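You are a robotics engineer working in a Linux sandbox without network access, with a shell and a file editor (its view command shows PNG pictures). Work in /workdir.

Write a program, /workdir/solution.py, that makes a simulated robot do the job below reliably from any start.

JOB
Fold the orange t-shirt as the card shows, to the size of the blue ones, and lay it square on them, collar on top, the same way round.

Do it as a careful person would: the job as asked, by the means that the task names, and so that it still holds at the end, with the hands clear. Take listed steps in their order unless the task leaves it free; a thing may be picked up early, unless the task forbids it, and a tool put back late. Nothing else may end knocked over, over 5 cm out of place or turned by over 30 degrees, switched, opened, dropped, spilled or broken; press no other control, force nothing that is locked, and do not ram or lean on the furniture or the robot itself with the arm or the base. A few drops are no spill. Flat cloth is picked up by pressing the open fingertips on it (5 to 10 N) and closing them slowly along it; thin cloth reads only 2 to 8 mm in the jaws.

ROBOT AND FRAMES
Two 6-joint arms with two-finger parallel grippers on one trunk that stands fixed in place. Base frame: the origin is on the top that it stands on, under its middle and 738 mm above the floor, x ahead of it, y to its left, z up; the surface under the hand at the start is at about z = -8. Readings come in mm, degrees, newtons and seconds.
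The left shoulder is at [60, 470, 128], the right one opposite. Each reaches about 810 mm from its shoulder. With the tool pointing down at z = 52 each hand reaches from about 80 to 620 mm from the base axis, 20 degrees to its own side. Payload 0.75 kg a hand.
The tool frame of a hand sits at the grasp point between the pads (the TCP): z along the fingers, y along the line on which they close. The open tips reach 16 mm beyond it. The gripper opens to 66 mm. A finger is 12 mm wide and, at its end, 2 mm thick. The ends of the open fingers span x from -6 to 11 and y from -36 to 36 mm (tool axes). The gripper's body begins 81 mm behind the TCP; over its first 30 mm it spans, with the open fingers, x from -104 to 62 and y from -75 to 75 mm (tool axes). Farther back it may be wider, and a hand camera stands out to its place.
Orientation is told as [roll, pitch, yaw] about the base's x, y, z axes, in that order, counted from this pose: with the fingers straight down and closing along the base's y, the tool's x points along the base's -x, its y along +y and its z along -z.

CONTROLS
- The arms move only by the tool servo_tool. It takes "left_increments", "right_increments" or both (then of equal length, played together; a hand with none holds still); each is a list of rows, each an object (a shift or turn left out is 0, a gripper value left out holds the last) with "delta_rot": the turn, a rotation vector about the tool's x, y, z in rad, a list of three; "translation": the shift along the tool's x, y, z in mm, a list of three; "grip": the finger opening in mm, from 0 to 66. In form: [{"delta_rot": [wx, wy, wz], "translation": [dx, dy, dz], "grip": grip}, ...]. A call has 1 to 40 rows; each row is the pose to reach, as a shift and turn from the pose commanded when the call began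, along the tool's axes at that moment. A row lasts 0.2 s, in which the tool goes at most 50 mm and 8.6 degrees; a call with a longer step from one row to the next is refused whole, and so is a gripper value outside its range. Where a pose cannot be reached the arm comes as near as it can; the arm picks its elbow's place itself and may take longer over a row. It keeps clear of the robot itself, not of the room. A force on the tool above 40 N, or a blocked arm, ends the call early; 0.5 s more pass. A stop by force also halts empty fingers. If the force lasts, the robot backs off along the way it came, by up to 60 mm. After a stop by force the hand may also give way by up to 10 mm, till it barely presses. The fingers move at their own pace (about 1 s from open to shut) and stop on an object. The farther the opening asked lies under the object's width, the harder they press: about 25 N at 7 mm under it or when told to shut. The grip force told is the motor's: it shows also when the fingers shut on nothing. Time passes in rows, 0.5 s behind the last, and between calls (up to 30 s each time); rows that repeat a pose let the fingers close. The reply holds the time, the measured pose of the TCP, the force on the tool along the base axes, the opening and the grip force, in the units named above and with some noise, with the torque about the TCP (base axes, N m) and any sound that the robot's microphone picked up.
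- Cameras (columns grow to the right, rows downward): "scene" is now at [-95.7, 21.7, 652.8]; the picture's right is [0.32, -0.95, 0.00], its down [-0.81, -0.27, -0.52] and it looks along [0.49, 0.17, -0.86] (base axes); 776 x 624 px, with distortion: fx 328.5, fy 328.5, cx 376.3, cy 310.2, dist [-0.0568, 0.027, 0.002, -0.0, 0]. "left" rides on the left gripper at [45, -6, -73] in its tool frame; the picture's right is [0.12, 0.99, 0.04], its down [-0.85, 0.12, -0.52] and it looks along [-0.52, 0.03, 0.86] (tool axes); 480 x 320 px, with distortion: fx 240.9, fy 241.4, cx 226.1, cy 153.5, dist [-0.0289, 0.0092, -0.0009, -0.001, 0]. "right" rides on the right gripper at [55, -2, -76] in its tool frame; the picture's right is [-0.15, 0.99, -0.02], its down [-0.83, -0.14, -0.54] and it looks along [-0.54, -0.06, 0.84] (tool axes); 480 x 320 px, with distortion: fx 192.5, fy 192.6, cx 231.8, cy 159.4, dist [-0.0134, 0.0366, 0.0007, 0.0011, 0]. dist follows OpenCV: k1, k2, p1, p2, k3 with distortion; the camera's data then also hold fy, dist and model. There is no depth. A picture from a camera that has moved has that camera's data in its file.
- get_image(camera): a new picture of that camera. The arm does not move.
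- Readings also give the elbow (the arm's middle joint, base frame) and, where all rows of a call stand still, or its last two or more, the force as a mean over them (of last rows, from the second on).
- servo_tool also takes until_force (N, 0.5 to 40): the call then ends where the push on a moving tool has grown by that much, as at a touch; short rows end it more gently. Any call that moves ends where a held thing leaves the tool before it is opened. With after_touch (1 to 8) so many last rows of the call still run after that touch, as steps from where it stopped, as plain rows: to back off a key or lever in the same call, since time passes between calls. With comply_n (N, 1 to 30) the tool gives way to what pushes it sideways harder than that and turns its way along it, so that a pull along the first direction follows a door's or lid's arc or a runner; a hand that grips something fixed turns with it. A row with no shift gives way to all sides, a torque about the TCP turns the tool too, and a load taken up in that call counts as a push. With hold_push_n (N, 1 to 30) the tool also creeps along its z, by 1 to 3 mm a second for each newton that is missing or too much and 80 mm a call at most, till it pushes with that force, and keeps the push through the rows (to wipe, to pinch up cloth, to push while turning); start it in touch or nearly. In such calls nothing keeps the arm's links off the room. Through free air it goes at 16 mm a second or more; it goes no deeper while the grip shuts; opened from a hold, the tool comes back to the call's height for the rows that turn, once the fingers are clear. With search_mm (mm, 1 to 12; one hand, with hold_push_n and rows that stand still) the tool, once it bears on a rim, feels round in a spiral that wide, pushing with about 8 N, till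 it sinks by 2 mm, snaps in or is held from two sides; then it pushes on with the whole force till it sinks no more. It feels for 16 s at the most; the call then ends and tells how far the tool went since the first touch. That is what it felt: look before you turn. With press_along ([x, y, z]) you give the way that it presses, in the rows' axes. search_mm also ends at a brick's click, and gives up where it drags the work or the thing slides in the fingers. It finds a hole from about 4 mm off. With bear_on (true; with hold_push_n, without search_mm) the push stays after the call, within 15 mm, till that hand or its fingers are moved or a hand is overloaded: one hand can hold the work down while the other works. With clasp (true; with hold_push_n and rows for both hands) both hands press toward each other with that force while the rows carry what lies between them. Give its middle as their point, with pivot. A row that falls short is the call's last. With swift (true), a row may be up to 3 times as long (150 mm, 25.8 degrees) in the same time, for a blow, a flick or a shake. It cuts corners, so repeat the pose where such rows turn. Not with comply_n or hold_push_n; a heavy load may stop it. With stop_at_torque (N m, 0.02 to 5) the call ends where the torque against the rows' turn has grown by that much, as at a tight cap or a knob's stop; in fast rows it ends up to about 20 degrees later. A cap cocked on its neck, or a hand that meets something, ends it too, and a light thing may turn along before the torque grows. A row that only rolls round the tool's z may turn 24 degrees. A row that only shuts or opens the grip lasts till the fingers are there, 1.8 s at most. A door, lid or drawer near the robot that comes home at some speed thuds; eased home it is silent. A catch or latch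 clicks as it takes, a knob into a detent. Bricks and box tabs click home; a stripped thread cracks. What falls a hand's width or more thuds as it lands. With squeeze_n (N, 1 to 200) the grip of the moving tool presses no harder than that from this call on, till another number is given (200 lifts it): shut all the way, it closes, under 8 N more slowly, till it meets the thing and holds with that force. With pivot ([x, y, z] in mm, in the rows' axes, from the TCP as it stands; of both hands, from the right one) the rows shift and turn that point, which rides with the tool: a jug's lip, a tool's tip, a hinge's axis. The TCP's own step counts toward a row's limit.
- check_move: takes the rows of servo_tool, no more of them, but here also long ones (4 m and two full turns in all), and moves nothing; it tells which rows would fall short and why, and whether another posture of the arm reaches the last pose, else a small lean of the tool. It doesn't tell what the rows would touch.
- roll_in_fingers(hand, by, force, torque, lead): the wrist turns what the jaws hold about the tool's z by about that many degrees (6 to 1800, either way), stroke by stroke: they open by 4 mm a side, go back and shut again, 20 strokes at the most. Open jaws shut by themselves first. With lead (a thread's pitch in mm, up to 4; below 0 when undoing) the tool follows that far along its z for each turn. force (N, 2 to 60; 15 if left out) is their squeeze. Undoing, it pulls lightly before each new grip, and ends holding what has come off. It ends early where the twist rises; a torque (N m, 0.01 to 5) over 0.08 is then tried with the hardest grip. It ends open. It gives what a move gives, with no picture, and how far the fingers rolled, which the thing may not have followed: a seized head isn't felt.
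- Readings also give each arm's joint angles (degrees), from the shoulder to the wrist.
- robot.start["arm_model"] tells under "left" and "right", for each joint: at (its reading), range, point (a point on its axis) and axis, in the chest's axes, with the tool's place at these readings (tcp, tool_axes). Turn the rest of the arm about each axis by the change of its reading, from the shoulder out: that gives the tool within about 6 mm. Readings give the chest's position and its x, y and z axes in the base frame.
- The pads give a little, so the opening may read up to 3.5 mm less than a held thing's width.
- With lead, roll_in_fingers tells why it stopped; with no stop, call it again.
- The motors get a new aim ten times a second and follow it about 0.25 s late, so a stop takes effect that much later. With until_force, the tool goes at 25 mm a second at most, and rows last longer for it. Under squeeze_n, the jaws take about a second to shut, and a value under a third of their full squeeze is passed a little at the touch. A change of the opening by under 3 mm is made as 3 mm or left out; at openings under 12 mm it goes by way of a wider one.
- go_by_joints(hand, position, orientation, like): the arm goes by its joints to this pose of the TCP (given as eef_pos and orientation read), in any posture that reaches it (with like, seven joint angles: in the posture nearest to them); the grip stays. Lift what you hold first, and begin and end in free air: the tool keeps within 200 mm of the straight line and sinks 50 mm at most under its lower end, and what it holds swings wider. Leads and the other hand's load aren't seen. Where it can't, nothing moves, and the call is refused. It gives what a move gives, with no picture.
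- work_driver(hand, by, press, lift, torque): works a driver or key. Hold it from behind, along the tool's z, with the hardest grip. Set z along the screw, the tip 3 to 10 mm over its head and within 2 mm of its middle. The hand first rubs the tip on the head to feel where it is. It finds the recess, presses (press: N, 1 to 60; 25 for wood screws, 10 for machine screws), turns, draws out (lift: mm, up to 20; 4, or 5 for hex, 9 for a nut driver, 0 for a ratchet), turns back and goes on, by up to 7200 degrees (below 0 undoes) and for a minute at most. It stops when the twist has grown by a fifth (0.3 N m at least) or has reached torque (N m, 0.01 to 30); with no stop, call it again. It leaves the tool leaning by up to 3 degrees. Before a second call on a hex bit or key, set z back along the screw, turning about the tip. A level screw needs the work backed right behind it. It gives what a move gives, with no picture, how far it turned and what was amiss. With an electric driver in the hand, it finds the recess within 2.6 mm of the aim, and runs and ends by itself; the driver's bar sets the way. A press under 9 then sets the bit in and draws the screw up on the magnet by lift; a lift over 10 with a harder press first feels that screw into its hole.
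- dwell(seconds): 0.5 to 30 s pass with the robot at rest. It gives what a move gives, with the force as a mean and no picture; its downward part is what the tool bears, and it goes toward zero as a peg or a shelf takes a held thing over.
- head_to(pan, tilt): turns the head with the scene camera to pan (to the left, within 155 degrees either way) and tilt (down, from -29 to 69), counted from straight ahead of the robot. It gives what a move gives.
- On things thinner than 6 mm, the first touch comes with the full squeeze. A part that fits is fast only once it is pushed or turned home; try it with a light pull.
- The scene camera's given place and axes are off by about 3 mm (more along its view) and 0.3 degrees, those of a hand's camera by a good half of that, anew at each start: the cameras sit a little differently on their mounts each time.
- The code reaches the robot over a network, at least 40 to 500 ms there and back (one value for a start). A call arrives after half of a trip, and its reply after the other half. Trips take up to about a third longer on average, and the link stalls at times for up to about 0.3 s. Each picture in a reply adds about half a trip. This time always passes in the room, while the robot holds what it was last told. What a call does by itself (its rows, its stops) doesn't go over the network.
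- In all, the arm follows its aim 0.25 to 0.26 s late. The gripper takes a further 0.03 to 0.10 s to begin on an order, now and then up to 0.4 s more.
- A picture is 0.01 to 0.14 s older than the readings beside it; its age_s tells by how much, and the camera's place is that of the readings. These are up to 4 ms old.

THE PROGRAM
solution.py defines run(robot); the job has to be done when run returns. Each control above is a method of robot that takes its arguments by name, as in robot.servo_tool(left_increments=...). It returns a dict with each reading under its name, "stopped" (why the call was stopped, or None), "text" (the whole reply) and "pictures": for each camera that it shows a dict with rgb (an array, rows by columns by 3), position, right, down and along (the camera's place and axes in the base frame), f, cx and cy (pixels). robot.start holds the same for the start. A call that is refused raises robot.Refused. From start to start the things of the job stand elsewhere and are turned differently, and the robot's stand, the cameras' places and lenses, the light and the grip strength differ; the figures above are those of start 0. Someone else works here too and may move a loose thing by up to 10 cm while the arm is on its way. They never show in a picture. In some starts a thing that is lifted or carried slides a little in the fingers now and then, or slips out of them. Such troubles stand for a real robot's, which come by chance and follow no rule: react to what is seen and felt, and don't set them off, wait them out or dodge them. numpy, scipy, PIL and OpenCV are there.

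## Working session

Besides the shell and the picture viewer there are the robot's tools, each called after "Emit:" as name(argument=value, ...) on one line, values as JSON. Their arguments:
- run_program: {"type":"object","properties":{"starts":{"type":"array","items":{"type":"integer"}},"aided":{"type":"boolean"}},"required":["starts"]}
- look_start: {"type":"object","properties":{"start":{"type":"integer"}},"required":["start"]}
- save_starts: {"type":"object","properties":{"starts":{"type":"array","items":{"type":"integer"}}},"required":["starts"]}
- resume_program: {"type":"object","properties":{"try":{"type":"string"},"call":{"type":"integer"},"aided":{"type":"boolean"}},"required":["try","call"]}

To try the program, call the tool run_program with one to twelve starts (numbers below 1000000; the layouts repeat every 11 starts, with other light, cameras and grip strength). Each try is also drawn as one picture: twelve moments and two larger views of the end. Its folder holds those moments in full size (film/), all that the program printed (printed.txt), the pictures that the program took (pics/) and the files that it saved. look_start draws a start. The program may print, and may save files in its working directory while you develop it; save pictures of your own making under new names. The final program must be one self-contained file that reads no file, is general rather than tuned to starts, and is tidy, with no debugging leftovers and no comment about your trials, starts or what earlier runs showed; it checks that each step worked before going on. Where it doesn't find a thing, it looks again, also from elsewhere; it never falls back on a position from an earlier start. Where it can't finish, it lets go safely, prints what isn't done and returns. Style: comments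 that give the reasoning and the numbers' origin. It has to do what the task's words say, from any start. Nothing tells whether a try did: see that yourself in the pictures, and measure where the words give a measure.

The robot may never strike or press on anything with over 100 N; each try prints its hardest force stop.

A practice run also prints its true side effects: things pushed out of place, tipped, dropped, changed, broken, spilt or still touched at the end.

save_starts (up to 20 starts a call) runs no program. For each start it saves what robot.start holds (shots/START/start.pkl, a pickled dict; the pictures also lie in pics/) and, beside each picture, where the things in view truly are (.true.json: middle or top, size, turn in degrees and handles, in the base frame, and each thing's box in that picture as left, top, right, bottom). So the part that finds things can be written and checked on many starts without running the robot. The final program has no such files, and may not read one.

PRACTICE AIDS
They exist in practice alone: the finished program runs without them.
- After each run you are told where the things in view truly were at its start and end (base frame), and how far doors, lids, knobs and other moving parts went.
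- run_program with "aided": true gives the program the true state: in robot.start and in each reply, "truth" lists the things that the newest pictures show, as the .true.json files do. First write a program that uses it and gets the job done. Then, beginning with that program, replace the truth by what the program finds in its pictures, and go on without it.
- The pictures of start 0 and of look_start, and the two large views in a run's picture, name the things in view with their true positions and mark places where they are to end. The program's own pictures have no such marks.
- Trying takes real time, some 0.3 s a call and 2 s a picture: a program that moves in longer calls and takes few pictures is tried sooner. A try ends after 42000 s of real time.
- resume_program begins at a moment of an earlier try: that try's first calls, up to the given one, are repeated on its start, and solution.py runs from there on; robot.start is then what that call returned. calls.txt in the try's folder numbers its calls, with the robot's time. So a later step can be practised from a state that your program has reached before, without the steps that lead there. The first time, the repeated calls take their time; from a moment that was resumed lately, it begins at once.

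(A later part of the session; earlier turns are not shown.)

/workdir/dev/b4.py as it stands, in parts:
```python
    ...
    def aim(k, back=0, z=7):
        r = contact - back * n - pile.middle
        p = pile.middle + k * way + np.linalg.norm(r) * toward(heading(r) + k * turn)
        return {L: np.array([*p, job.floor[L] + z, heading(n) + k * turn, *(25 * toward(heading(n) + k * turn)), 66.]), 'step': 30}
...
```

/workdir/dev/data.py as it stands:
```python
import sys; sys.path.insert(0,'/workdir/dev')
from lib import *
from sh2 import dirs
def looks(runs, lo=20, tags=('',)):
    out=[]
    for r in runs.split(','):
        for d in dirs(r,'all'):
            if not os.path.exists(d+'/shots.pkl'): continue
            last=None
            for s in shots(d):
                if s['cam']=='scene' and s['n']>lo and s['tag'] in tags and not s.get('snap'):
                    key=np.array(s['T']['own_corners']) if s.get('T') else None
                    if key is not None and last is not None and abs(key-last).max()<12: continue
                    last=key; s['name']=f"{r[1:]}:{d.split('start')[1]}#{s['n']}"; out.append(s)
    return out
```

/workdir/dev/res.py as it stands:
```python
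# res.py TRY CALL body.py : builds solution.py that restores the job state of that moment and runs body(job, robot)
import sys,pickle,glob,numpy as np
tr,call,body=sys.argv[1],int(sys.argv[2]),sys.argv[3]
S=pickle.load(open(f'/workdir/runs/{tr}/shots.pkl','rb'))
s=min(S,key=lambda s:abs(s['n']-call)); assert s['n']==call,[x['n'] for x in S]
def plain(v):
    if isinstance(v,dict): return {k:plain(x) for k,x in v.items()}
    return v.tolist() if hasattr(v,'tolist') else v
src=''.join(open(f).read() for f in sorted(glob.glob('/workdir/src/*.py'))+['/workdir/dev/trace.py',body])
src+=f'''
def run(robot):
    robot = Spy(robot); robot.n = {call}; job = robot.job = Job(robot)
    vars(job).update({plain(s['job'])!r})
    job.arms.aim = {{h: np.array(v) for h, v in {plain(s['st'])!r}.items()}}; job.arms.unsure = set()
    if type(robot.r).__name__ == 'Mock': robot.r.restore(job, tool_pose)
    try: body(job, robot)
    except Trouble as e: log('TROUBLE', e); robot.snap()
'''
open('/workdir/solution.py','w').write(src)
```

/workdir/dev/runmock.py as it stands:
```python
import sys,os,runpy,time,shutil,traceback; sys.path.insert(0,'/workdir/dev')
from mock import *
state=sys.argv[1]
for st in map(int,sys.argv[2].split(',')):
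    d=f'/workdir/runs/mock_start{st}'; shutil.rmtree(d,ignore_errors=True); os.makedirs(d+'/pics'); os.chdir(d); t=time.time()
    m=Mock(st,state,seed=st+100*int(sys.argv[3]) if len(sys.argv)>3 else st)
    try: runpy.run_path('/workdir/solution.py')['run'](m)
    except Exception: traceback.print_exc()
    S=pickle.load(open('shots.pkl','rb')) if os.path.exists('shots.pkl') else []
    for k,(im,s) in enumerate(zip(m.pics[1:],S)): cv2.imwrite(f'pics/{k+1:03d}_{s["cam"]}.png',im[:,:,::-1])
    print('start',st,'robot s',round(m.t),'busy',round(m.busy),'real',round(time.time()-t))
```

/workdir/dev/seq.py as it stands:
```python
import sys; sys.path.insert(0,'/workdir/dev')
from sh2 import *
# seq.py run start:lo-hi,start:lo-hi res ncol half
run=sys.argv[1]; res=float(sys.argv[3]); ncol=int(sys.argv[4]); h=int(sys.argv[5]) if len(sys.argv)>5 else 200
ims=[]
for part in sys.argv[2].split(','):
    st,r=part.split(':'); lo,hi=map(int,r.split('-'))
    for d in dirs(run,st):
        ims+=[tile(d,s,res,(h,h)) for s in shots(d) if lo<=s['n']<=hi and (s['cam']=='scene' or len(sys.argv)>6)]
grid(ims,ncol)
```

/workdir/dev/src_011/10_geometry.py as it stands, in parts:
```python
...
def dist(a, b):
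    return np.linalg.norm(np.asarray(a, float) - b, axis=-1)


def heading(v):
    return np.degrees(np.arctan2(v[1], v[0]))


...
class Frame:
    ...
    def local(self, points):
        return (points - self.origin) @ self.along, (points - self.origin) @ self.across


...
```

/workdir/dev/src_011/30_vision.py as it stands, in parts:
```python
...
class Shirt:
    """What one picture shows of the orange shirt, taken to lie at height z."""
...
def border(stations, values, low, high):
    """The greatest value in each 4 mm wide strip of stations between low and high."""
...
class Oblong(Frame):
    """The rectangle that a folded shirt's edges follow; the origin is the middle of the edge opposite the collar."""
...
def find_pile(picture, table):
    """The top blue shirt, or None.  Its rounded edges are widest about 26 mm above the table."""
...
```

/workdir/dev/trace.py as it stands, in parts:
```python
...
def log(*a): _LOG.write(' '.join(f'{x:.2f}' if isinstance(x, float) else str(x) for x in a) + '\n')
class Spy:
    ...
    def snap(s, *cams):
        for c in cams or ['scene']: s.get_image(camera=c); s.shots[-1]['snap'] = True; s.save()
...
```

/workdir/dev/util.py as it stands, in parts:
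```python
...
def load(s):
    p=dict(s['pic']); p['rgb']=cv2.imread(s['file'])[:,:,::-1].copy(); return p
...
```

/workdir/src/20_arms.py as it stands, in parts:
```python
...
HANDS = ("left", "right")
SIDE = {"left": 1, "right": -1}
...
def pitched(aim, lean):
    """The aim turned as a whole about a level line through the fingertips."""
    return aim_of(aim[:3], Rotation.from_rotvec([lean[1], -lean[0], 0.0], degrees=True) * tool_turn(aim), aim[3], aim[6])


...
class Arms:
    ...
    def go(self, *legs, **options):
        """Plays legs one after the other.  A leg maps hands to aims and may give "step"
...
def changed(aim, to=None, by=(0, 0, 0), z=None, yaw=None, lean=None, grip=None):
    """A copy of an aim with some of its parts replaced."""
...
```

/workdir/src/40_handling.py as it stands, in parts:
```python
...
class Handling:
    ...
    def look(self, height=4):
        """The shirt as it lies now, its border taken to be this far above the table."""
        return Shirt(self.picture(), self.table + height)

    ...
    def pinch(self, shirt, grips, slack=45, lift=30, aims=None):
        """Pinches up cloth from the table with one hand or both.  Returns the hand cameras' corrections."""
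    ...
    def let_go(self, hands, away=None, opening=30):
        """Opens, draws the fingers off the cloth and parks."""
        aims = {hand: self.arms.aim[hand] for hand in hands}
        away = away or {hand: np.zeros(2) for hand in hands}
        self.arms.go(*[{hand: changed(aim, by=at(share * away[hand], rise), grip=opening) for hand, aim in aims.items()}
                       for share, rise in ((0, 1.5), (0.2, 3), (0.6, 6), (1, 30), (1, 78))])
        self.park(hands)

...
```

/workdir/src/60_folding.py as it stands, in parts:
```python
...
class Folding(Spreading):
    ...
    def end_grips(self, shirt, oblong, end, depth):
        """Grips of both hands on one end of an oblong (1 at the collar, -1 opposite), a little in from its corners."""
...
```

View /workdir/start0/pics/000_scene.png

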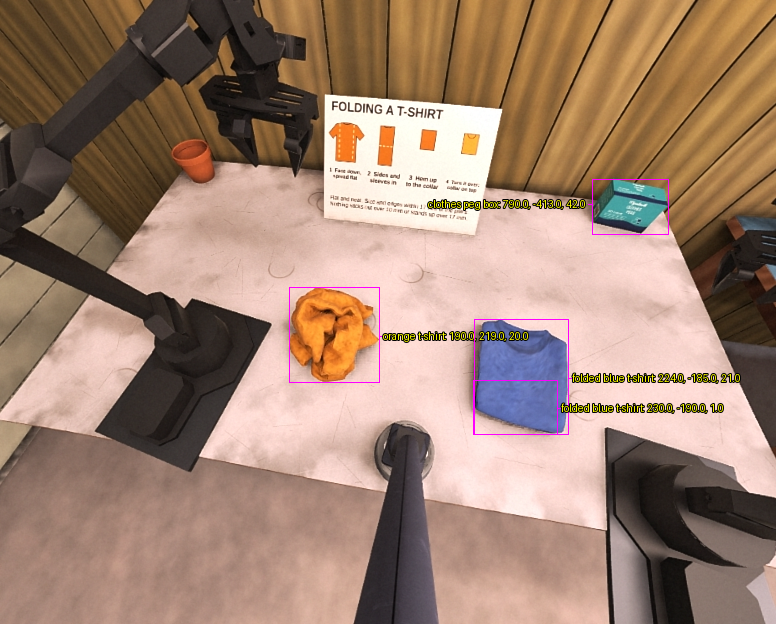

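```bash
cd /workdir && cat dev/sh2.py dev/lib.py && python3 dev/seq.py 015 6:60-125 1.6 6 230 && cut -c1-230 runs/015_start6/log.txt | head -70
```

```text
# usage: sh2.py RUN starts res ncol selector   selector: python expr on (S, k, s) list -> indexes
import sys; sys.path.insert(0,'/workdir/dev')
from util import *
def dirs(run,starts):
    ds=sorted(sum([glob.glob(f'/workdir/runs/{r}_*') for r in run.split(',')],[]),key=lambda d:(int(d.split('start')[1].split('_')[0]),d))
    return [d for d in ds if starts=='all' or d.split('start')[1].split('_')[0] in starts.split(',')]
def air(s): return any(v[2]>60 and v[-1]<1 for v in s['st'].values())
def tile(d,s,res,half=(280,280),cen=None,dz=4):
    p=load(s)
    if s['cam']!='scene':
        k=2*half[1]/res/480; im=cv2.resize(p['rgb'],None,fx=k,fy=k,interpolation=cv2.INTER_AREA)
    elif air(s) and s.get('snap'):
        c=project(p,np.mean([v[:3]-[0,0,min(v[2]/2,130)] for v in s['st'].values() if v[-1]<1],0)); r=int(half[1]*.62)
        im=cv2.resize(cv2.getRectSubPix(p['rgb'],(2*r,int(2*r*half[0]/half[1])),(float(c[0]),float(c[1]))),(int(2*half[1]/res),int(2*half[0]/res)),interpolation=cv2.INTER_CUBIC)
    else:
        c=cen if cen is not None else (np.array(s['T']['centre']) if s.get('T') else s.get('cen',(320,0)))
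        if half[0]>=270: c=(320,c[1])
        im=topdown(p,s.get('z',-5)+dz,c[0]-half[0],c[0]+half[0],c[1]-half[1],c[1]+half[1],res); f=lambda q:(int((c[1]+half[1]-q[1])/res),int((c[0]+half[0]-q[0])/res))
        if s.get('T'):
            for q,col in zip(s['T']['own_corners']+[s['T']['neck']],[(255,0,0)]*2+[(0,200,0)]*2+[(0,0,255)]): cv2.circle(im,f(q),2,col,-1)
        for m in s.get('marks',[]):
            cv2.polylines(im,[np.array([f(q) for q in m],np.int32)],False,(0,255,255),1)
    return label(im,d.split('start')[1]+f" #{s.get('n','')} "+s['tag'][-18:]+(f" t{s['T']['top_z']-s['z']:.0f}" if s.get('T') else ''),.4)
import sys,glob; sys.path.insert(0,'/workdir/dev')
from util import *
import util as U
for f in sorted(glob.glob('/workdir/src/*.py')): exec(compile(open(f).read(),f,'exec'))
def crop(img,c,r,sc=1.0):
    r=np.broadcast_to(r,2)
    im=cv2.getRectSubPix(np.ascontiguousarray(img),(int(2*r[1]),int(2*r[0])),(float(MAP_Y-c[1]-.5),float(MAP_X-c[0]-.5)))
    im=cv2.resize(im,None,fx=sc,fy=sc,interpolation=cv2.INTER_AREA if sc<1 else cv2.INTER_CUBIC)
    return im,(lambda q:(int(round((c[1]+r[1]-q[1])*sc)),int(round((c[0]+r[0]-q[0])*sc))))
def u8(col): return np.clip(col*215,0,255).astype(np.uint8)
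def poly(im,f,pts,col,closed=True): cv2.polylines(im,[np.array([f(q) for q in pts],np.int32)],closed,col,1,cv2.LINE_AA)
63 t=None r=1 get_i body [[128, -167, -3], [107, 150, -1], [408, 194, -3], [440, -242, 7], [525, 1, -3]] open 0.92 top 28.0
64 t=130.4 r=5 servo fold_side.pinch.hover | l [467.7 184.3 23.4 -33.7 -3.5 -3.8 39. ] g0 F[ 1 -1 3] | r [116.9 141.9 23.5 129.4 -15.2 17.7 35.5] g0 F[1 3 4]
65 t=None r=6 get_i fold_side.pinch.correction
   note [-11.  -2.] [467.6 180. ]
66 t=None r=7 get_i fold_side.pinch.correction
   note [-11.  11.] [116.3 144.4]
67 t=133.7 r=33 servo body.fold_side.pinch | l [445.6 166.7 -4.4 -33.6 -3.6 -3.4 2.7] g5 F[-3 5 0] | r [114.4 156.7 2.2 128.9 -15.3 18.9 5.5] g4 F[ -1 -12 5]
68 t=None r=35 get_i body.fold_side
69 t=None r=37 get_i body.fold_side
fold [-0.  0.] 78.47 66.56 [True, False]
70 t=136.1 r=54 servo body.fold_side | l [444.3 87.6 79.4 -34.2 9.7 10.7 2.6] g5 F[-8 10 0] | r [101.2 86.9 54.9 130.1 -12. 48. 3.2] g34 F[ 3 14 -5]
71 t=None r=56 get_i body.fold_side [[112, -164, -3], [90, 92, 56], [412, 127, 58], [428, -231, 8], [507, 17, -3]] open 0.75 top 89.0
72 t=137.7 r=69 servo body.fold_side | l [445.8 28.1 14.8 -34.2 13.8 2.2 2.6] g4 F[ 1 -2 4] | r [103.1 41.7 14.4 129.9 -13.5 41.3 3.2] g33 F[0 3 4]
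73 t=None r=72 get_i body.fold_side [[112, -164, -3], [92, 47, 14], [427, 73, 15], [428, -231, 8], [507, 17, -3]] open 0.7 top 27.0
74 t=None r=74 get_i body.fold_side
75 t=139.8 r=88 servo body.fold_side.let_go | l [447. 9.7 69.3 -34.2 16.1 -1. 23.6] g0 F[ 1 -2 -6] | r [ 98.3 15. 75.9 129.3 -14.1 39.4 24.2] g0 F[-1 0 -7]
76 t=144.5 r=92 servo fold_side.let_go.park | l [299.2 439.6 225.4 -0.1 -0.8 0.3 51.2] g0 F[ 7 -1 2] | r [ 297.3 -439.2 225.5 0.2 -0.8 -0. 51.2] g0 F[-6 0 -8]
77 t=None r=93 get_i body [[112, -164, -3], [93, 36, 23], [423, 74, 16], [428, -231, 8], [507, 17, -3]] open 0.71 top 32.0
78 t=149.5 r=97 servo fold_side.pinch.hover | l [ 121. -153.6 21.6 -136.5 -17.4 -15.7 33.2] g0 F[-2 8 2] | r [ 428.6 -235.1 27.4 20.9 -2.3 4.3 39.2] g0 F[2 1 4]
79 t=None r=98 get_i fold_side.pinch.correction
   note [-2.  4.] [ 429.1 -234.5]
80 t=None r=99 get_i fold_side.pinch.correction
   note [-5. -8.] [ 118.7 -156. ]
81 t=152.7 r=121 servo body.fold_side.pinch | l [ 117.6 -163.9 -6.4 -135.9 -17.4 -17.9 2.9] g32 F[ 5 -22 5] | r [ 417.5 -217.2 -1.8 21.1 -2.8 4. 2.8] g11 F[-6 -4 -1]
82 t=None r=123 get_i body.fold_side
83 t=None r=126 get_i body.fold_side
fold [ 0. -0.] 122.05 54.23 [True, False]
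84 t=155.2 r=147 servo body.fold_side | l [ 104.3 -106.3 43.1 -137.5 -9.3 -47.8 2.9] g33 F[ 2 -12 -6] | r [416.4 -92.5 111. 21.6 6.5 -14.2 2.8] g11 F[-12 -17 -5]
85 t=None r=149 get_i body.fold_side [[106, -113, 48], [96, 31, 24], [425, 61, 16], [420, -93, 120], [505, 0, -2]] open 0.54 top 121.0
86 t=157.3 r=166 servo body.fold_side | l [ 104.1 -74. 11.3 -137. -13.9 -43.3 2.9] g34 F[-1 -1 3] | r [414.5 10.1 17.1 21.5 14.4 0.5 2.8] g11 F[3 3 5]
87 t=None r=168 get_i body.fold_side [[106, -82, 16], [96, 30, 24], [426, 61, 16], [417, 7, 25], [505, 0, -2]] open 0.49 top 33.0
88 t=None r=172 get_i body.fold_side
89 t=159.3 r=188 servo body.fold_side.let_go | l [ 102.2 -49.9 71.7 -135.9 -13.8 -41.4 23.9] g0 F[-2 0 -6] | r [413.7 26.4 68. 21.4 16.4 3.6 23.8] g0 F[ 0 0 -6]
90 t=162.4 r=193 servo fold_side.let_go.park | r [ 301. -440.4 222.8 0. -1.1 -0.2 50.4] g0 F[ 3 1 -2]
91 t=164.6 r=195 go_by let_go.park.jump | l [302.3 438.1 226.2 -0.3 -0.5 -0.1 23.9] g0 F[ 7 -1 2]
92 t=None r=196 get_i body [[102, -64, 11], [96, 31, 24], [426, 61, 15], [410, 29, 24], [505, 0, -2]] open 0.49 top 33.0
strip 178.05 416.23 -0.77
93 t=168.8 r=199 servo fold_hem_up.pinch.hover | l [ 92.8 44.7 31.7 -105.9 -3.9 -31.7 40.9] g0 F[ 1 -2 4] | r [100.7 -62.9 34.2 104.3 -3.1 31.9 41.4] g0 F[1 1 4]
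94 t=None r=199 get_i fold_hem_up.pinch.correction
   note [2. 8.] [91.8 44. ]
95 t=None r=200 get_i fold_hem_up.pinch.correction
   note [ 1. -2.] [100.6 -62.2]
96 t=172.1 r=230 servo body.fold_hem_up.pinch | l [ 110.6 46.9 -0.3 -106.2 -4.4 -30.9 3. ] g5 F[ 3 -8 -2] | r [119.7 -55.8 5.2 104.7 -3.2 32.1 2.5] g11 F[ 2 10 3]
97 t=None r=232 get_i body.fold_hem_up
98 t=None r=235 get_i body.fold_hem_up
99 t=175.1 r=260 servo body.fold_hem_up | l [ 210. 55.8 180.9 -105.8 -1.1 -26.6 2.6] g5 F[-5 7 -2] | r [205.9 -67.4 183.3 104.3 0. 26.8 2.5] g11 F[-4 -8 -3]
100 t=None r=262 get_i body.fold_hem_up [[204, -65, 182], [231, 3, 189], [363, 60, 15], [348, 28, 23], [445, 1, -3]] open 0.31 top 197.0
collar [434.2  48.6] (np.float64(343.3366068492094), np.float64(59.536055046606656))
101 t=178.1 r=290 servo body.fold_hem_up | l [ 415.4 62.2 17.6 -105.6 -16.6 -24.8 2.8] g4 F[-11 8 2] | r [413.4 -54.1 15.8 104. -14.4 27. 2.3] g11 F[-12 -8 3]
102 t=None r=293 get_i body.fold_hem_up [[407, -51, 21], [423, 32, 10], [374, 59, 5], [361, 31, 13], [445, 0, -2]] open 0.26 top 40.0
103 t=179.9 r=309 servo body.fold_hem_up.let_go | l [ 445.1 61.7 77.7 -105.2 -17.1 -24. 25.8] g0 F[ 1 0 -6] | r [440.7 -56.5 76.4 103.6 -15.1 26.1 26.3] g0 F[ 1 1 -6]
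104 t=184.1 r=315 servo fold_hem_up.let_go.park | l [301. 436.4 226.4 -0.3 -1. 0.1 49.8] g0 F[ 9 -2 3] | r [ 301.1 -440.2 227.5 0.2 -0.7 -0.1 50.9] g0 F[6 2 0]
105 t=None r=316 get_i body [[440, -43, 21], [424, 30, 8], [375, 58, 7], [360, 30, 14], [446, 0, -3]] open 0.26 top 40.0
packet 181.54 208.68 -4.36
106 t=187.9 r=318 servo turn_over.pinch.hover | l [437.6 45.4 35.6 -94.2 -7.2 -22.9 55.8] g0 F[ 1 -1 4] | r [424.8 -79.6 37.2 85.5 -3. 31.6 56.9] g0 F[2 1 4]
107 t=None r=319 get_i turn_over.pinch.correction
   note [-1. 12.] [438.3  43. ]
108 t=None r=319 get_i turn_over.pinch.correction
   note [ 5. -5.] [425.9 -76.9]
109 t=191.2 r=352 servo body.turn_over.pinch | l [414. 56.3 0.3 -93.3 -6.5 -23.9 7.9] g20 F[ 3 -2 4] | r [410. -78.9 4.3 84.7 -1.9 32.7 3.7] g33 F[11 6 4]
110 t=None r=355 get_i body.turn_over [[434, -34, 35], [419, 39, 16], [380, 52, 3], [368, 25, 13], [425, 11, 8]] open 0.22 top 46.0
111 t=None r=359 get_i body.turn_over
112 t=None r=362 get_i body.turn_over
113 t=194.0 r=393 servo body.turn_over | l [395.1 60.6 195.6 -94.5 5.3 -19.4 7.1] g17 F[ 2 -3 -5] | r [390.8 -78.5 199.3 85.8 4.8 18. 3.6] g32 F[ 2 2 -6]
114 t=None r=396 get_i body.turn_over [[288, 122, 66], [392, 42, 209], [395, 58, 152], [384, 25, 137], [400, 13, 201]] open 0.13 top 223.0
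115 t=196.0 r=416 servo body.turn_over | l [304.4 66.9 102.6 -94.3 28.1 -24.7 7. ] g17 F[ 5 -13 -2] | r [301. -73.9 104.5 85.6 29.5 20.6 3.5] g33 F[ 5 14 -2]
116 t=None r=419 get_i body.turn_over [[352, 139, 10], [299, 51, 112], [326, 61, 43], [314, 23, 34], [310, 20, 109]] open 0.17 top 126.0
117 t=198.1 r=445 servo body.turn_over | l [199.3 74.5 12.6 -94.9 42.3 -22.2 7.3] g19 F[ 3 -2 6] | r [193.1 -66. 12.6 86.2 36. 23.9 3.5] g32 F[-1 4 3]
118 t=None r=448 get_i body.turn_over [[321, 152, 7], [191, 62, 15], [252, 72, 10], [264, 34, 9], [202, 32, 18]] open 0.24 top 41.0
119 t=200.1 r=466 servo body.turn_over.let_go | l [158.6 84.6 75.9 -95.2 42.1 -20.4 40.3] g0 F[ 1 -1 -7] | r [154.2 -69.9 75.8 86.3 35.8 22. 40.5] g0 F[ 0 0 -7]
```

View /workdir/pics/a.png

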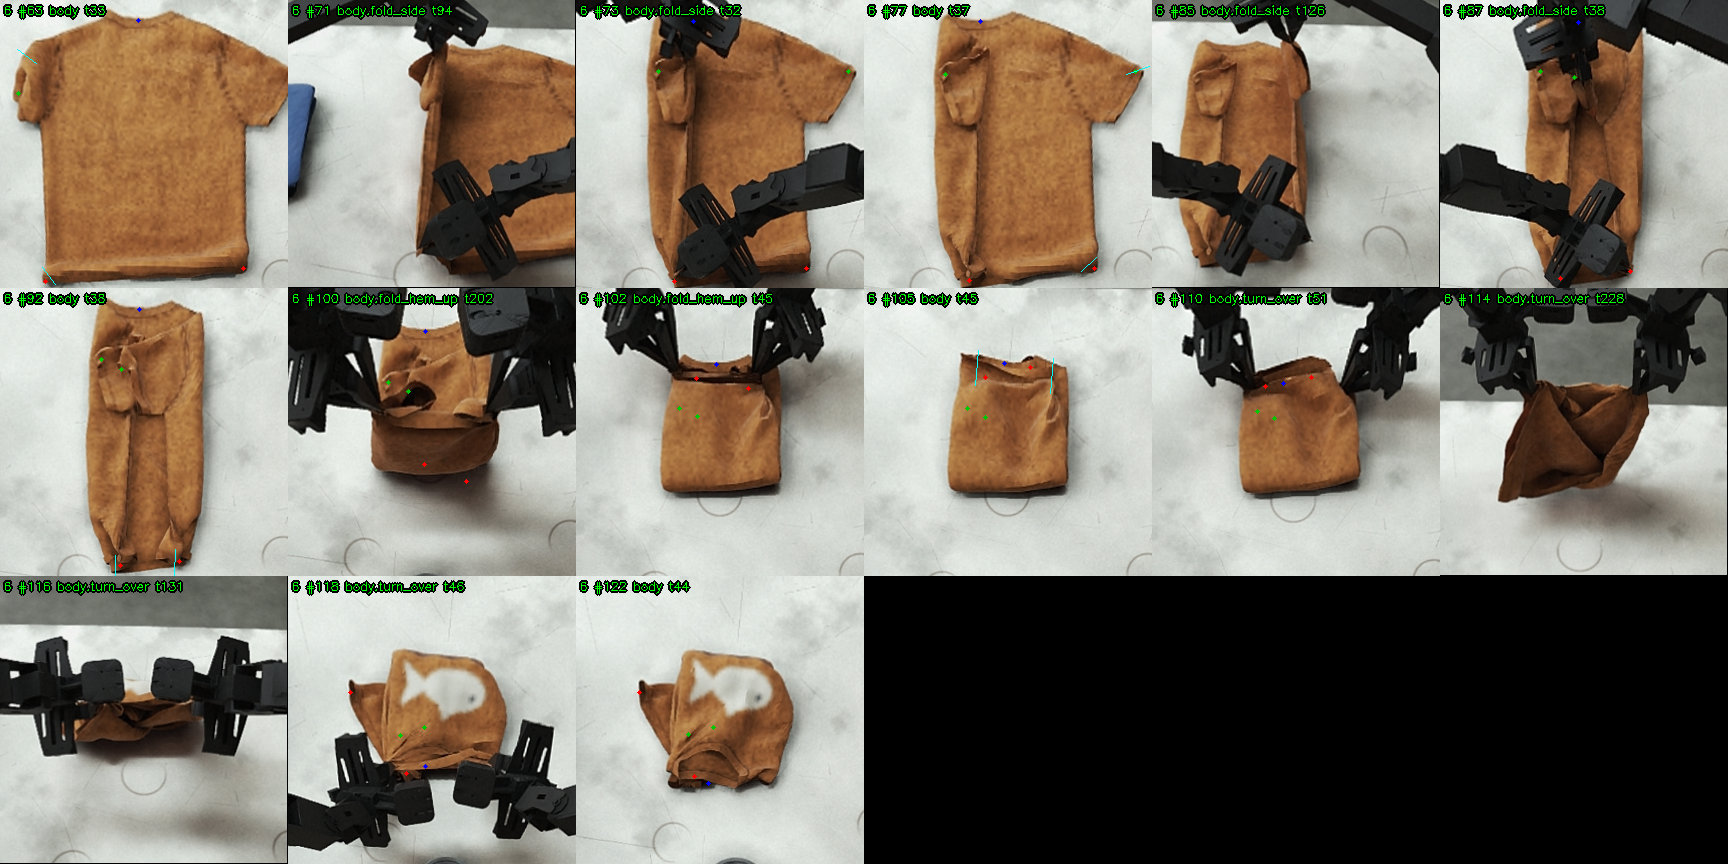

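```bash
cd /workdir && python3 dev/seq.py 016,017,018,019 6:100-140 1.6 8 170 && for r in 016 017 018 019; do echo == $r; grep -v get_i runs/${r}_start6/log.txt | cut -c1-190 | head -9; done
```

```text
== 016
107 t=188.3 r=4 servo body.pinch.hover | l [435.6 56.7 35.8 -90. -5.2 -31.4 55.8] g0 F[ 1 -1 3] | r [433. -50.6 36.5 90. -5.2 31.3 56.9] g0 F[2 1 4]
   note [-5. 17.] [436.  54.]
   note [ 6. -5.] [434. -48.]
110 t=192.0 r=46 servo body.pinch | l [410.4 76.1 -4.8 -88.8 -4.7 -31.6 0. ] g18 F[13 -5 2] | r [417.4 -50.4 8.3 88.9 -4.4 32.7 6.7] g26 F[8 5 8]
TROUBLE the left hand holds nothing
== 017
107 t=188.3 r=4 servo body.pinch.hover | l [435.3 58.8 35.6 -89.8 -5.3 -23.4 55.8] g0 F[ 1 -1 3] | r [433.9 -55.8 37.3 89.9 -5.2 31.5 56.9] g0 F[2 1 4]
108 t=191.2 r=33 servo body.pinch | l [414.3 57.3 -1.7 -88.7 -5. -24.1 5.5] g18 F[ 6 -4 2] | r [410.6 -47.3 8. 88.5 -3.9 32.8 6.6] g19 F[4 2 7]
109 t=193.4 r=64 servo body | l [409.7 61. 195.6 -89.8 6.2 -25. 5. ] g18 F[ 2 -3 -6] | r [403.4 -49.5 196.8 89.8 7.8 24.9 6. ] g20 F[ 2 1 -7]
TROUBLE the hands would be in each other's way
== 018
107 t=187.6 r=3 servo body.pinch.hover | l [384.3 69.9 36.3 -0.1 -0.2 -26.5 52.8] g0 F[ 1 -1 3] | r [383.5 -88.7 38.5 -0.2 -0.2 26.5 59.9] g0 F[2 1 4]
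108 t=189.3 r=17 servo body.pinch | l [387.9 68.3 -0.1 1.5 -0.5 -26.5 30. ] g1 F[ 1 0 -3] | r [383.2 -85.3 9.4 -2. -0.3 26.6 51.9] g0 F[2 1 3]
   TEXT ['stopped in row 6 (right hand): the force on the tool passed its limit at 46 N (the readings are from after the stop); the commanded pose is now the measured one']
TROUBLE stopped in row 6 (right hand): the force on the tool passed its limit at 46 N (the readings are from after the stop); the commanded pose is now the measured one
== 019
GAP 6.90 76.24
112 t=196.9 r=43 servo body | l [224.9 59.9 12.5 -98.5 34.9 -24.3 5. ] g18 F[ 1 -2 3] | r [222.5 -51. 12.3 98.5 35. 26.1 5.8] g20 F[1 4 4]
GAP 4.81 37.71
115 t=198.9 r=68 servo body.let_go | l [185.8 66.2 74.1 -99.3 34.6 -22.5 40. ] g0 F[ 1 0 -7] | r [184.4 -57.2 74.4 99. 35.5 24.2 39.8] g0 F[ 1 0 -7]
GAP 4.81 37.71
116 t=202.6 r=71 servo body.let_go.park | l [297.4 438.7 226.7 -0.3 -0.8 -0.1 49. ] g0 F[-6 -1 -6] | r [ 297.3 -440.2 223.7 0.4 -0.7 -0.2 48.8] g0 F[-8 1 -7]
```

View /workdir/pics/a.png

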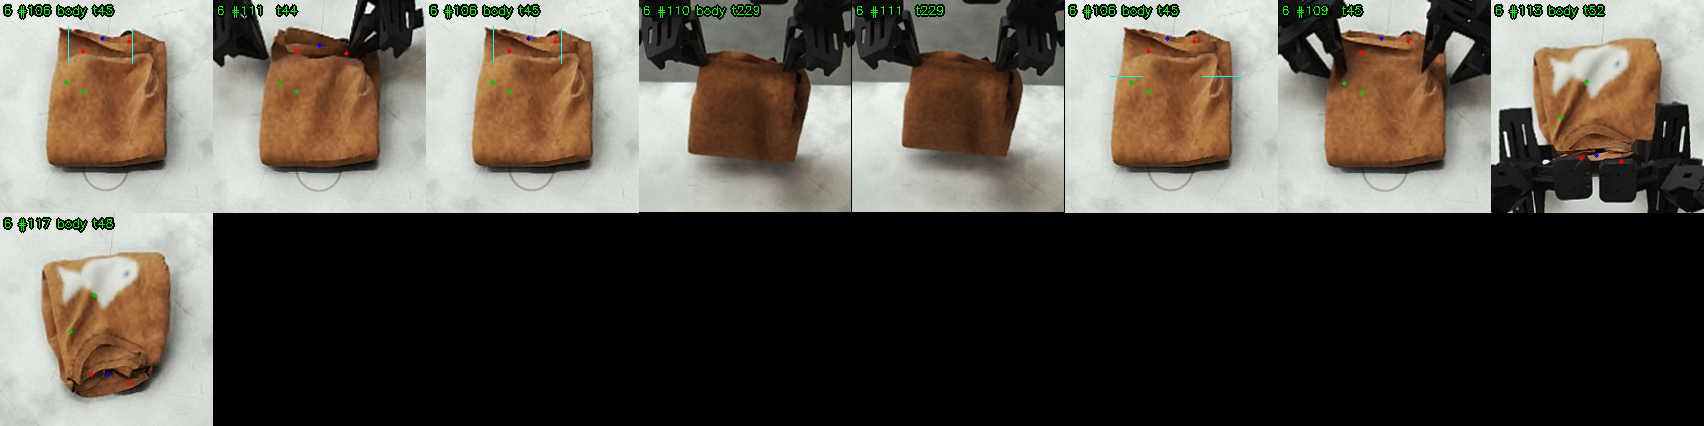

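```bash
cd /workdir && cat > dev/b5.py <<'E'
def body(job, robot):
    arms = job.arms; shirt = job.look(14); job.pile = find_pile(shirt.picture, job.table)
    job.pinch_options = dict(squeeze_n=20)
    job.correction = lambda hand, *a: np.array({'left': (2, 1.5), 'right': (-4, 4.5)}[hand])
    packet = Oblong(shirt.points, [1, 0])
    grips = job.end_grips(shirt, packet, -1, 30)
    log('grips', [g.point for g in grips.values()])
    shifts = job.pinch(shirt, grips, lift=14, aims={h: np.array([*grips[h].point, job.floor[h], -90 * SIDE[h], 0, -SIDE[h] * 25, 0]) for h in HANDS})
    robot.snap()
    base = {h: changed(arms.aim[h], lean=[0, -25 * SIDE[h]], yaw=-90 * SIDE[h], by=[0, 3 * SIDE[h], 0]) for h in HANDS}
    def leg(x, z, lean=0):
        return {**{h: pitched(changed(base[h], to=[x], z=job.floor[h] + z), [lean, 0]) for h in HANDS}, 'step': 32}
    arms.go(leg(290, 100), leg(300, 235))
    robot.snap('scene', 'left')
    arms.go(leg(300, 200), leg(330, 170, -12), leg(390, 115, -25), leg(450, 50, -30), leg(475, 18, -30))
    robot.snap('scene')
    job.let_go(HANDS, away={hand: np.array([35., 0]) for hand in HANDS}, opening=30)
    job.look(14)
E
python3 dev/res.py 015_start6 105 dev/b5.py && python3 dev/runmock.py down 6 && grep -h "TROUBLE\|GAP" runs/mock_start6/log.txt; cat runs/0*/log.txt | grep TEXT | sed 's/[0-9]\+/N/g' | sort | uniq -c | sort -rn | cut -c1-260 | head -20; python3 -c "
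import pickle;s=pickle.load(open('shots/0/start.pkl','rb'));print({k:v for k,v in s['arm_model']['left'].items()})" | cut -c1-1500
```

```text
start 6 robot s 18 busy 7 real 1
    138    TEXT ['stops so far: N, the hardest at N N']
      9    TEXT ['stops so far: N, the hardest at N N', 'stopped in row N (right hand): the force on the tool passed its limit at N N (the readings are from after the stop); the commanded pose is now the measured one']
      7    TEXT ['stops so far: N, the hardest at N N', 'stopped in row N (left hand): the force on the tool passed its limit at N N (the readings are from after the stop); the commanded pose is now the measured one']
      7    TEXT ['stopped in row N (right hand): the force on the tool passed its limit at N N (the readings are from after the stop); the commanded pose is now the measured one']
      6    TEXT ["left hand out of reach, approached as far as the arm can: row N (row N: the arm would meet the robot's body; short by N.N mm and N.N degrees)"]
      5    TEXT ['stopped in row N (right hand): the held thing left the tool; the commanded pose is now the measured one']
      5    TEXT ["right hand out of reach, approached as far as the arm can: row N (row N: the arm would meet the robot's body; short by N.N mm and N.N degrees)"]
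      4    TEXT ['left hand out of reach, approached as far as the arm can: row N (row N: the arm is stretched; short by N.N mm and N.N degrees)']
      2    TEXT ['stopped in row N (right hand): the force on the tool passed its limit at N N (the readings are from after the stop) (hand on the other arm); the commanded pose is now the measured one']
      2    TEXT ['stopped in row N (left hand): the held thing left the tool; the commanded pose is now the measured one']
      2    TEXT ['left hand out of reach, approached as far as the arm can: row N (row N: joint N at its end (N is at the shoulder); short by N.N mm and N.N degrees)']
      1    TEXT ['stopped in row N (left hand): the force on the tool passed its limit at N N (the readings are from after the stop); the commanded pose is now the measured one']
      1    TEXT ["stopped in row N (right hand): the arm was blocked (arm near the robot's body); the commanded pose is now the measured one"]
      1    TEXT ["left hand out of reach, approached as far as the arm can: row N (row N: the arm would meet the robot's body; short by N.N mm and N.N degrees)", 'stopped in row N (right hand): the force on the tool passed its limit at N N (the readings are fr
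{'at': [35.79, -12.14, 0.0, 79.47, -0.01, 113.45, 35.72], 'range': [[-175.0, 175.0], [-104.0, 70.0], [0.0, 0.0], [2.0, 178.0], [-175.0, 175.0], [-105.0, 126.0], [-175.0, 175.0]], 'point': [[60.0, 470.0, -48.0], [60.0, 470.0, 0.0], [60.0, 470.0, 0.0], [56.0, 472.9, 305.8], [205.7, 364.9, 382.9], [280.6, 311.0, 421.5], [279.4, 311.8, 316.7]], 'axis': [[0.0, 0.0, -1.0], [0.5848, 0.8112, 0.0], [0.0, 0.0, 0.0], [0.5848, 0.8112, 0.0], [-0.7485, 0.5396, -0.3854], [0.5848, 0.8112, 0.0001], [0.011, -0.0081, 0.9999]], 'slides': [False, False, False, False, False, False, False], 'tcp': [278.5, 312.6, 221.8], 'tool_axes': [[-0.9999, 0.0002, 0.0102], [0.0003, 1.0, 0.0081], [-0.0102, 0.0081, -0.9999]]}
```

Emit:
resume_program(try="015_start6", call=105, aided=true)

```text
start 6: the program ran to its end; ended at 203 s after 12 calls; force stops 0; side effects: none; picture: runs/026_start6/film.png
truly, at the start (base frame, mm): orange t-shirt middle [270.0, 3.0, 24.0], its own corners (two of the hem, then the upper outer ends) [[277.0, 54.0, -3.0], [289.0, -11.0, -4.0], [312.0, -75.0, -3.0], [217.0, 57.0, -3.0]], the middle of its top edge [270.0, -54.0, 17.0], 20% lying open; folded blue t-shirt middle [293.0, 385.0, 25.0]; folded blue t-shirt middle [287.0, 390.0, 5.0]
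truly, at the end (base frame, mm): orange t-shirt middle [389.0, -5.0, 11.0], its own corners (two of the hem, then the upper outer ends) [[348.0, -86.0, -3.0], [328.0, 69.0, 0.0], [327.0, 62.0, 25.0], [347.0, 26.0, 8.0]], the middle of its top edge [290.0, 6.0, -2.0], 28% lying open; folded blue t-shirt middle [293.0, 385.0, 25.0]; folded blue t-shirt middle [287.0, 390.0, 5.0]
```

```bash
cd /workdir && python3 dev/seq.py 026 6:100-140 1.0 6 150 all && cut -c1-200 runs/026_start6/log.txt
```

```text
106 t=None r=1 get_i body [[440, -43, 21], [424, 30, 8], [375, 58, 7], [360, 30, 14], [446, 0, -3]] open 0.26 top 40.0
grips [array([267.7,  64.4]), array([271.8, -75.2])]
107 t=188.3 r=5 servo body.pinch.hover | l [245.3 66.7 38.5 -90. 4.9 -24.3 46.8] g0 F[ 1 -1 3] | r [249.6 -77.4 39.7 89.7 4.9 24.5 44.9] g0 F[1 2 4]
108 t=191.1 r=41 servo body.pinch | l [265.2 63. 0.4 -90.5 4.7 -24.8 5.7] g18 F[-1 1 1] | r [262. -67.3 6.9 90.4 4.6 25.1 4. ] g12 F[-3 -2 5]
109 t=None r=44 get_i body [[440, -46, 20], [425, 31, 9], [376, 58, 6], [361, 31, 15], [446, -1, -3]] open 0.24 top 42.0
110 t=193.6 r=72 servo body | l [297.3 67.9 210.1 -90. -1.2 -23.2 5.5] g17 F[ 1 -2 -5] | r [296.1 -70. 213.2 90.1 -1.5 23.4 3.4] g20 F[ 0 0 -7]
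111 t=None r=75 get_i body [[343, -67, 30], [321, 56, 30], [302, 64, 76], [308, 35, 86], [290, 9, 5]] open 0.09 top 232.0
112 t=None r=78 get_i body
113 t=197.1 r=115 servo body | l [467.4 67.3 5.1 -83.2 -26.5 -27.8 5.2] g19 F[-15 9 3] | r [467.5 -70.2 8.1 83.4 -27.7 26.6 3.4] g20 F[-15 -8 3]
114 t=None r=118 get_i body [[348, -86, -3], [328, 69, 0], [328, 62, 26], [348, 26, 8], [292, 5, 0]] open 0.27 top 41.0
115 t=199.2 r=134 servo body.let_go | l [507.6 68.7 62.7 -82.4 -18. -35.4 30.2] g0 F[ 6 -4 -5] | r [507.2 -75.8 62.9 82. -19.4 33.9 30.4] g0 F[ 1 0 -7]
116 t=202.4 r=137 servo body.let_go.park | l [301.3 437.5 226.6 -0.3 -0.7 -0.3 50.2] g0 F[ 8 -2 3] | r [ 302. -437.8 226. 0.4 -0.8 0.2 50.4] g0 F[8 0 4]
117 t=None r=138 get_i body [[348, -86, -3], [328, 69, 0], [327, 62, 25], [347, 26, 8], [290, 6, -2]] open 0.28 top 41.0
```

View /workdir/pics/a.png

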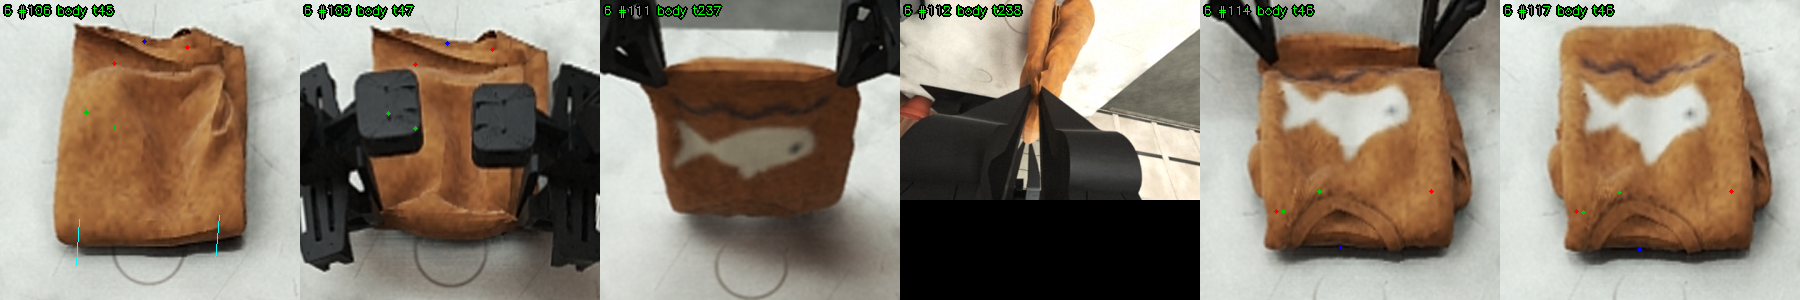

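```bash
cd /workdir && python3 dev/seq.py 020,021,022,023 6:100-160 1.7 9 170
```

```text
(no output)
```

View /workdir/pics/a.png

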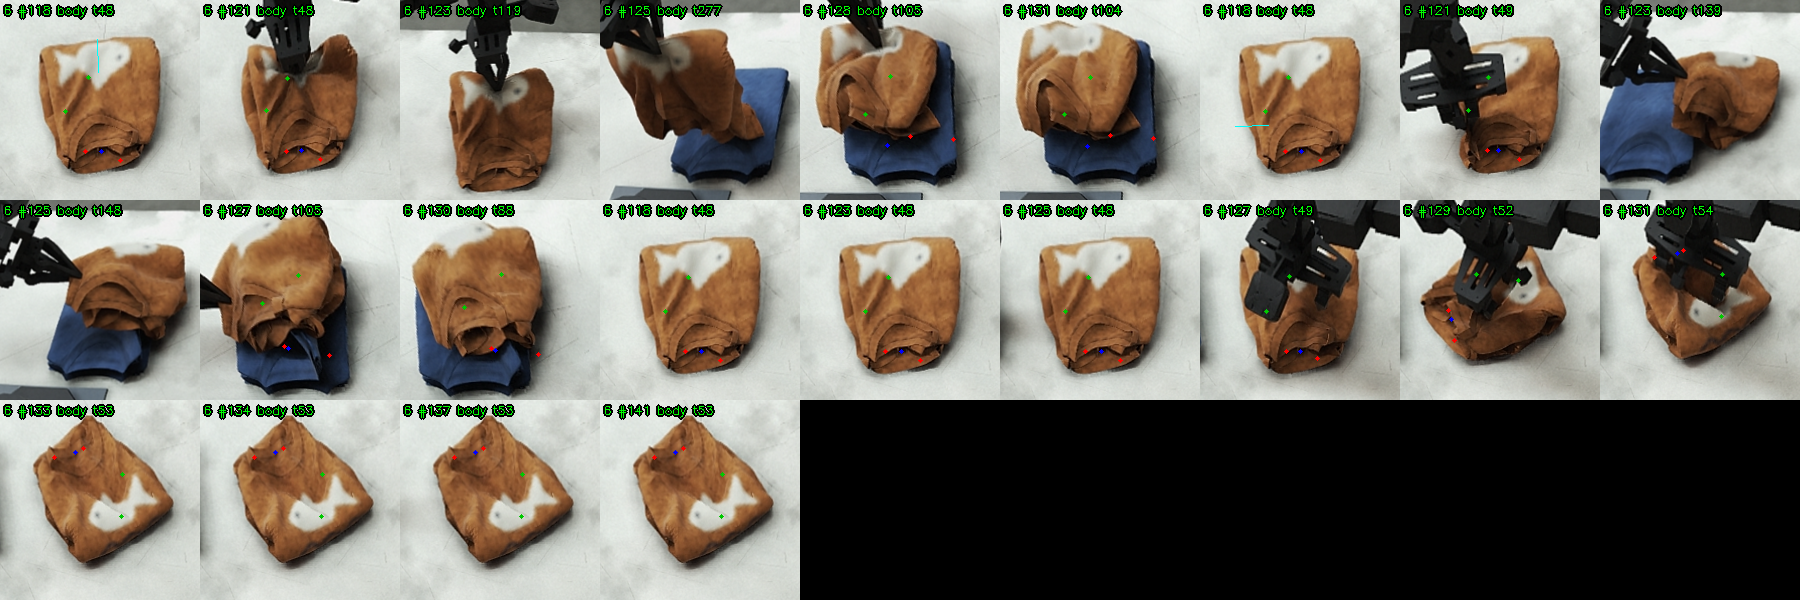

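```bash
cd /workdir && cp -r src dev/src_026 && cd dev && cat > neck.py <<'E'
from data import *
import pickle
R=[]
for s in looks('009,010,011'):
    T=s['T']; C=np.array(T['own_corners'])[:,:2]; n=np.array(T['neck'][:2])
    if not(dist(C[0],C[1])>270 and n[0]-C[:2,0].mean()>370): continue
    sh=Shirt(load(s),s['z']+4)
    if sh.area<120000: continue
    R.append((s['name'],sh.points,n,C))
pickle.dump(R,open('spreads.pkl','wb'))
E=[]
for name,P,n,C in R:
    body = Oblong(P[P[:, 0] < P[:, 0].min() + 240], [1, 0]); u, v = body.local(P)
    top = np.maximum(border(v, u, -120, 120), 0.7 * u.max())
    peaks = ndimage.gaussian_filter1d(top, 1, mode="nearest") - ndimage.gaussian_filter1d(top, 4, mode="nearest")
    vs=4*(21+np.arange(18))-118
    a=vs[np.argmax(peaks[8:26] + peaks[34:52])]
    cen=v[u>u.max()-45].mean(); cen2=v[(u>u.max()-75)].mean()
    b=vs[np.argmax(np.minimum(peaks[8:26],2.5)+np.minimum(peaks[34:52],2.5)-((vs-cen2/2)/14)**2)]
    t=body.local(n)[1]; h=body.local(C[:2].mean(0))[1]
    E.append([0-t,a-t,cen-t,cen2-t,cen2/2-t,b-t]); print(name,f'w{body.width:.0f} h{heading(body.along):.0f} true {t:.0f} hem {h:.0f}',np.round(E[-1]))
print(np.sqrt(np.mean(np.square(E),0)),np.abs(E).max(0))
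E
python3 neck.py
```

```text
09:0#66 w304 h-3 true -20 hem -2 [20.  2. 22. 17. 18.  6.]
09:3#65 w312 h-2 true -13 hem -4 [13. 11. 10. 17. 15. 15.]
09:6#64 w308 h0 true -1 hem 2 [ 1. -1. -4. -6. -3. -1.]
09:7#66 w304 h3 true -16 hem -1 [16. 10.  8. -1.  7.  6.]
09:10#65 w296 h-7 true -18 hem 4 [18.  0. 20. 24. 21.  8.]
10:0#68 w307 h6 true 2 hem -10 [-2. -8.  7.  2. -0. -8.]
10:0#79 w315 h-1 true -5 hem -9 [5. 3. 8. 5. 5. 3.]
10:2#47 w285 h6 true -7 hem -3 [  7. -27.   7.  20.  14.  13.]
10:2#58 w311 h1 true -6 hem -3 [ 6. -0. 23. 25. 15.  4.]
10:3#58 w311 h-1 true -16 hem -5 [16. 10. 16. 19. 18. 14.]
10:3#69 w316 h1 true -26 hem -8 [26. 12. 26. 24. 25. 16.]
10:4#59 w310 h3 true -5 hem -8 [ 5.  3.  9. 10.  7.  7.]
10:4#70 w310 h-3 true -7 hem -11 [7. 9. 3. 3. 5. 5.]
10:6#47 w302 h4 true 2 hem 1 [-2. -4.  9.  9.  4. -4.]
10:6#58 w314 h3 true -15 hem 1 [15.  1. 19. 11. 13.  5.]
10:7#69 w312 h3 true -7 hem -13 [ 7.  9. 21. 20. 14. 13.]
10:10#47 w298 h1 true -10 hem 0 [10. -4. 26. 31. 20.  4.]
10:10#58 w314 h4 true -16 hem 1 [16. 10. 27. 25. 20.  2.]
10:17#47 w308 h3 true 6 hem 3 [-6. -8. -8. -1. -4. -4.]
10:17#58 w323 h4 true -8 hem -0 [ 8.  2. 11. 11. 10.  6.]
11:6#61 w320 h2 true 2 hem 3 [-2. -4.  1.  3.  1.  0.]
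11:7#73 w310 h6 true -9 hem -5 [ 9.  3. 22. 21. 15.  3.]
11:7#108 w312 h5 true -6 hem -19 [ 6. 20. 17. 15. 11. 16.]
11:7#116 w315 h2 true -16 hem -19 [16. 18. 25. 23. 20. 10.]
11:9#62 w306 h2 true 7 hem -5 [ -7. -13.  -4.  -1.  -4. -13.]
11:9#70 w309 h2 true -1 hem -1 [1. 3. 5. 8. 5. 3.]
[11.5  9.9 16.  16.3 13.3  8.7] [25.8 26.7 26.6 31.4 24.8 16.2]
```

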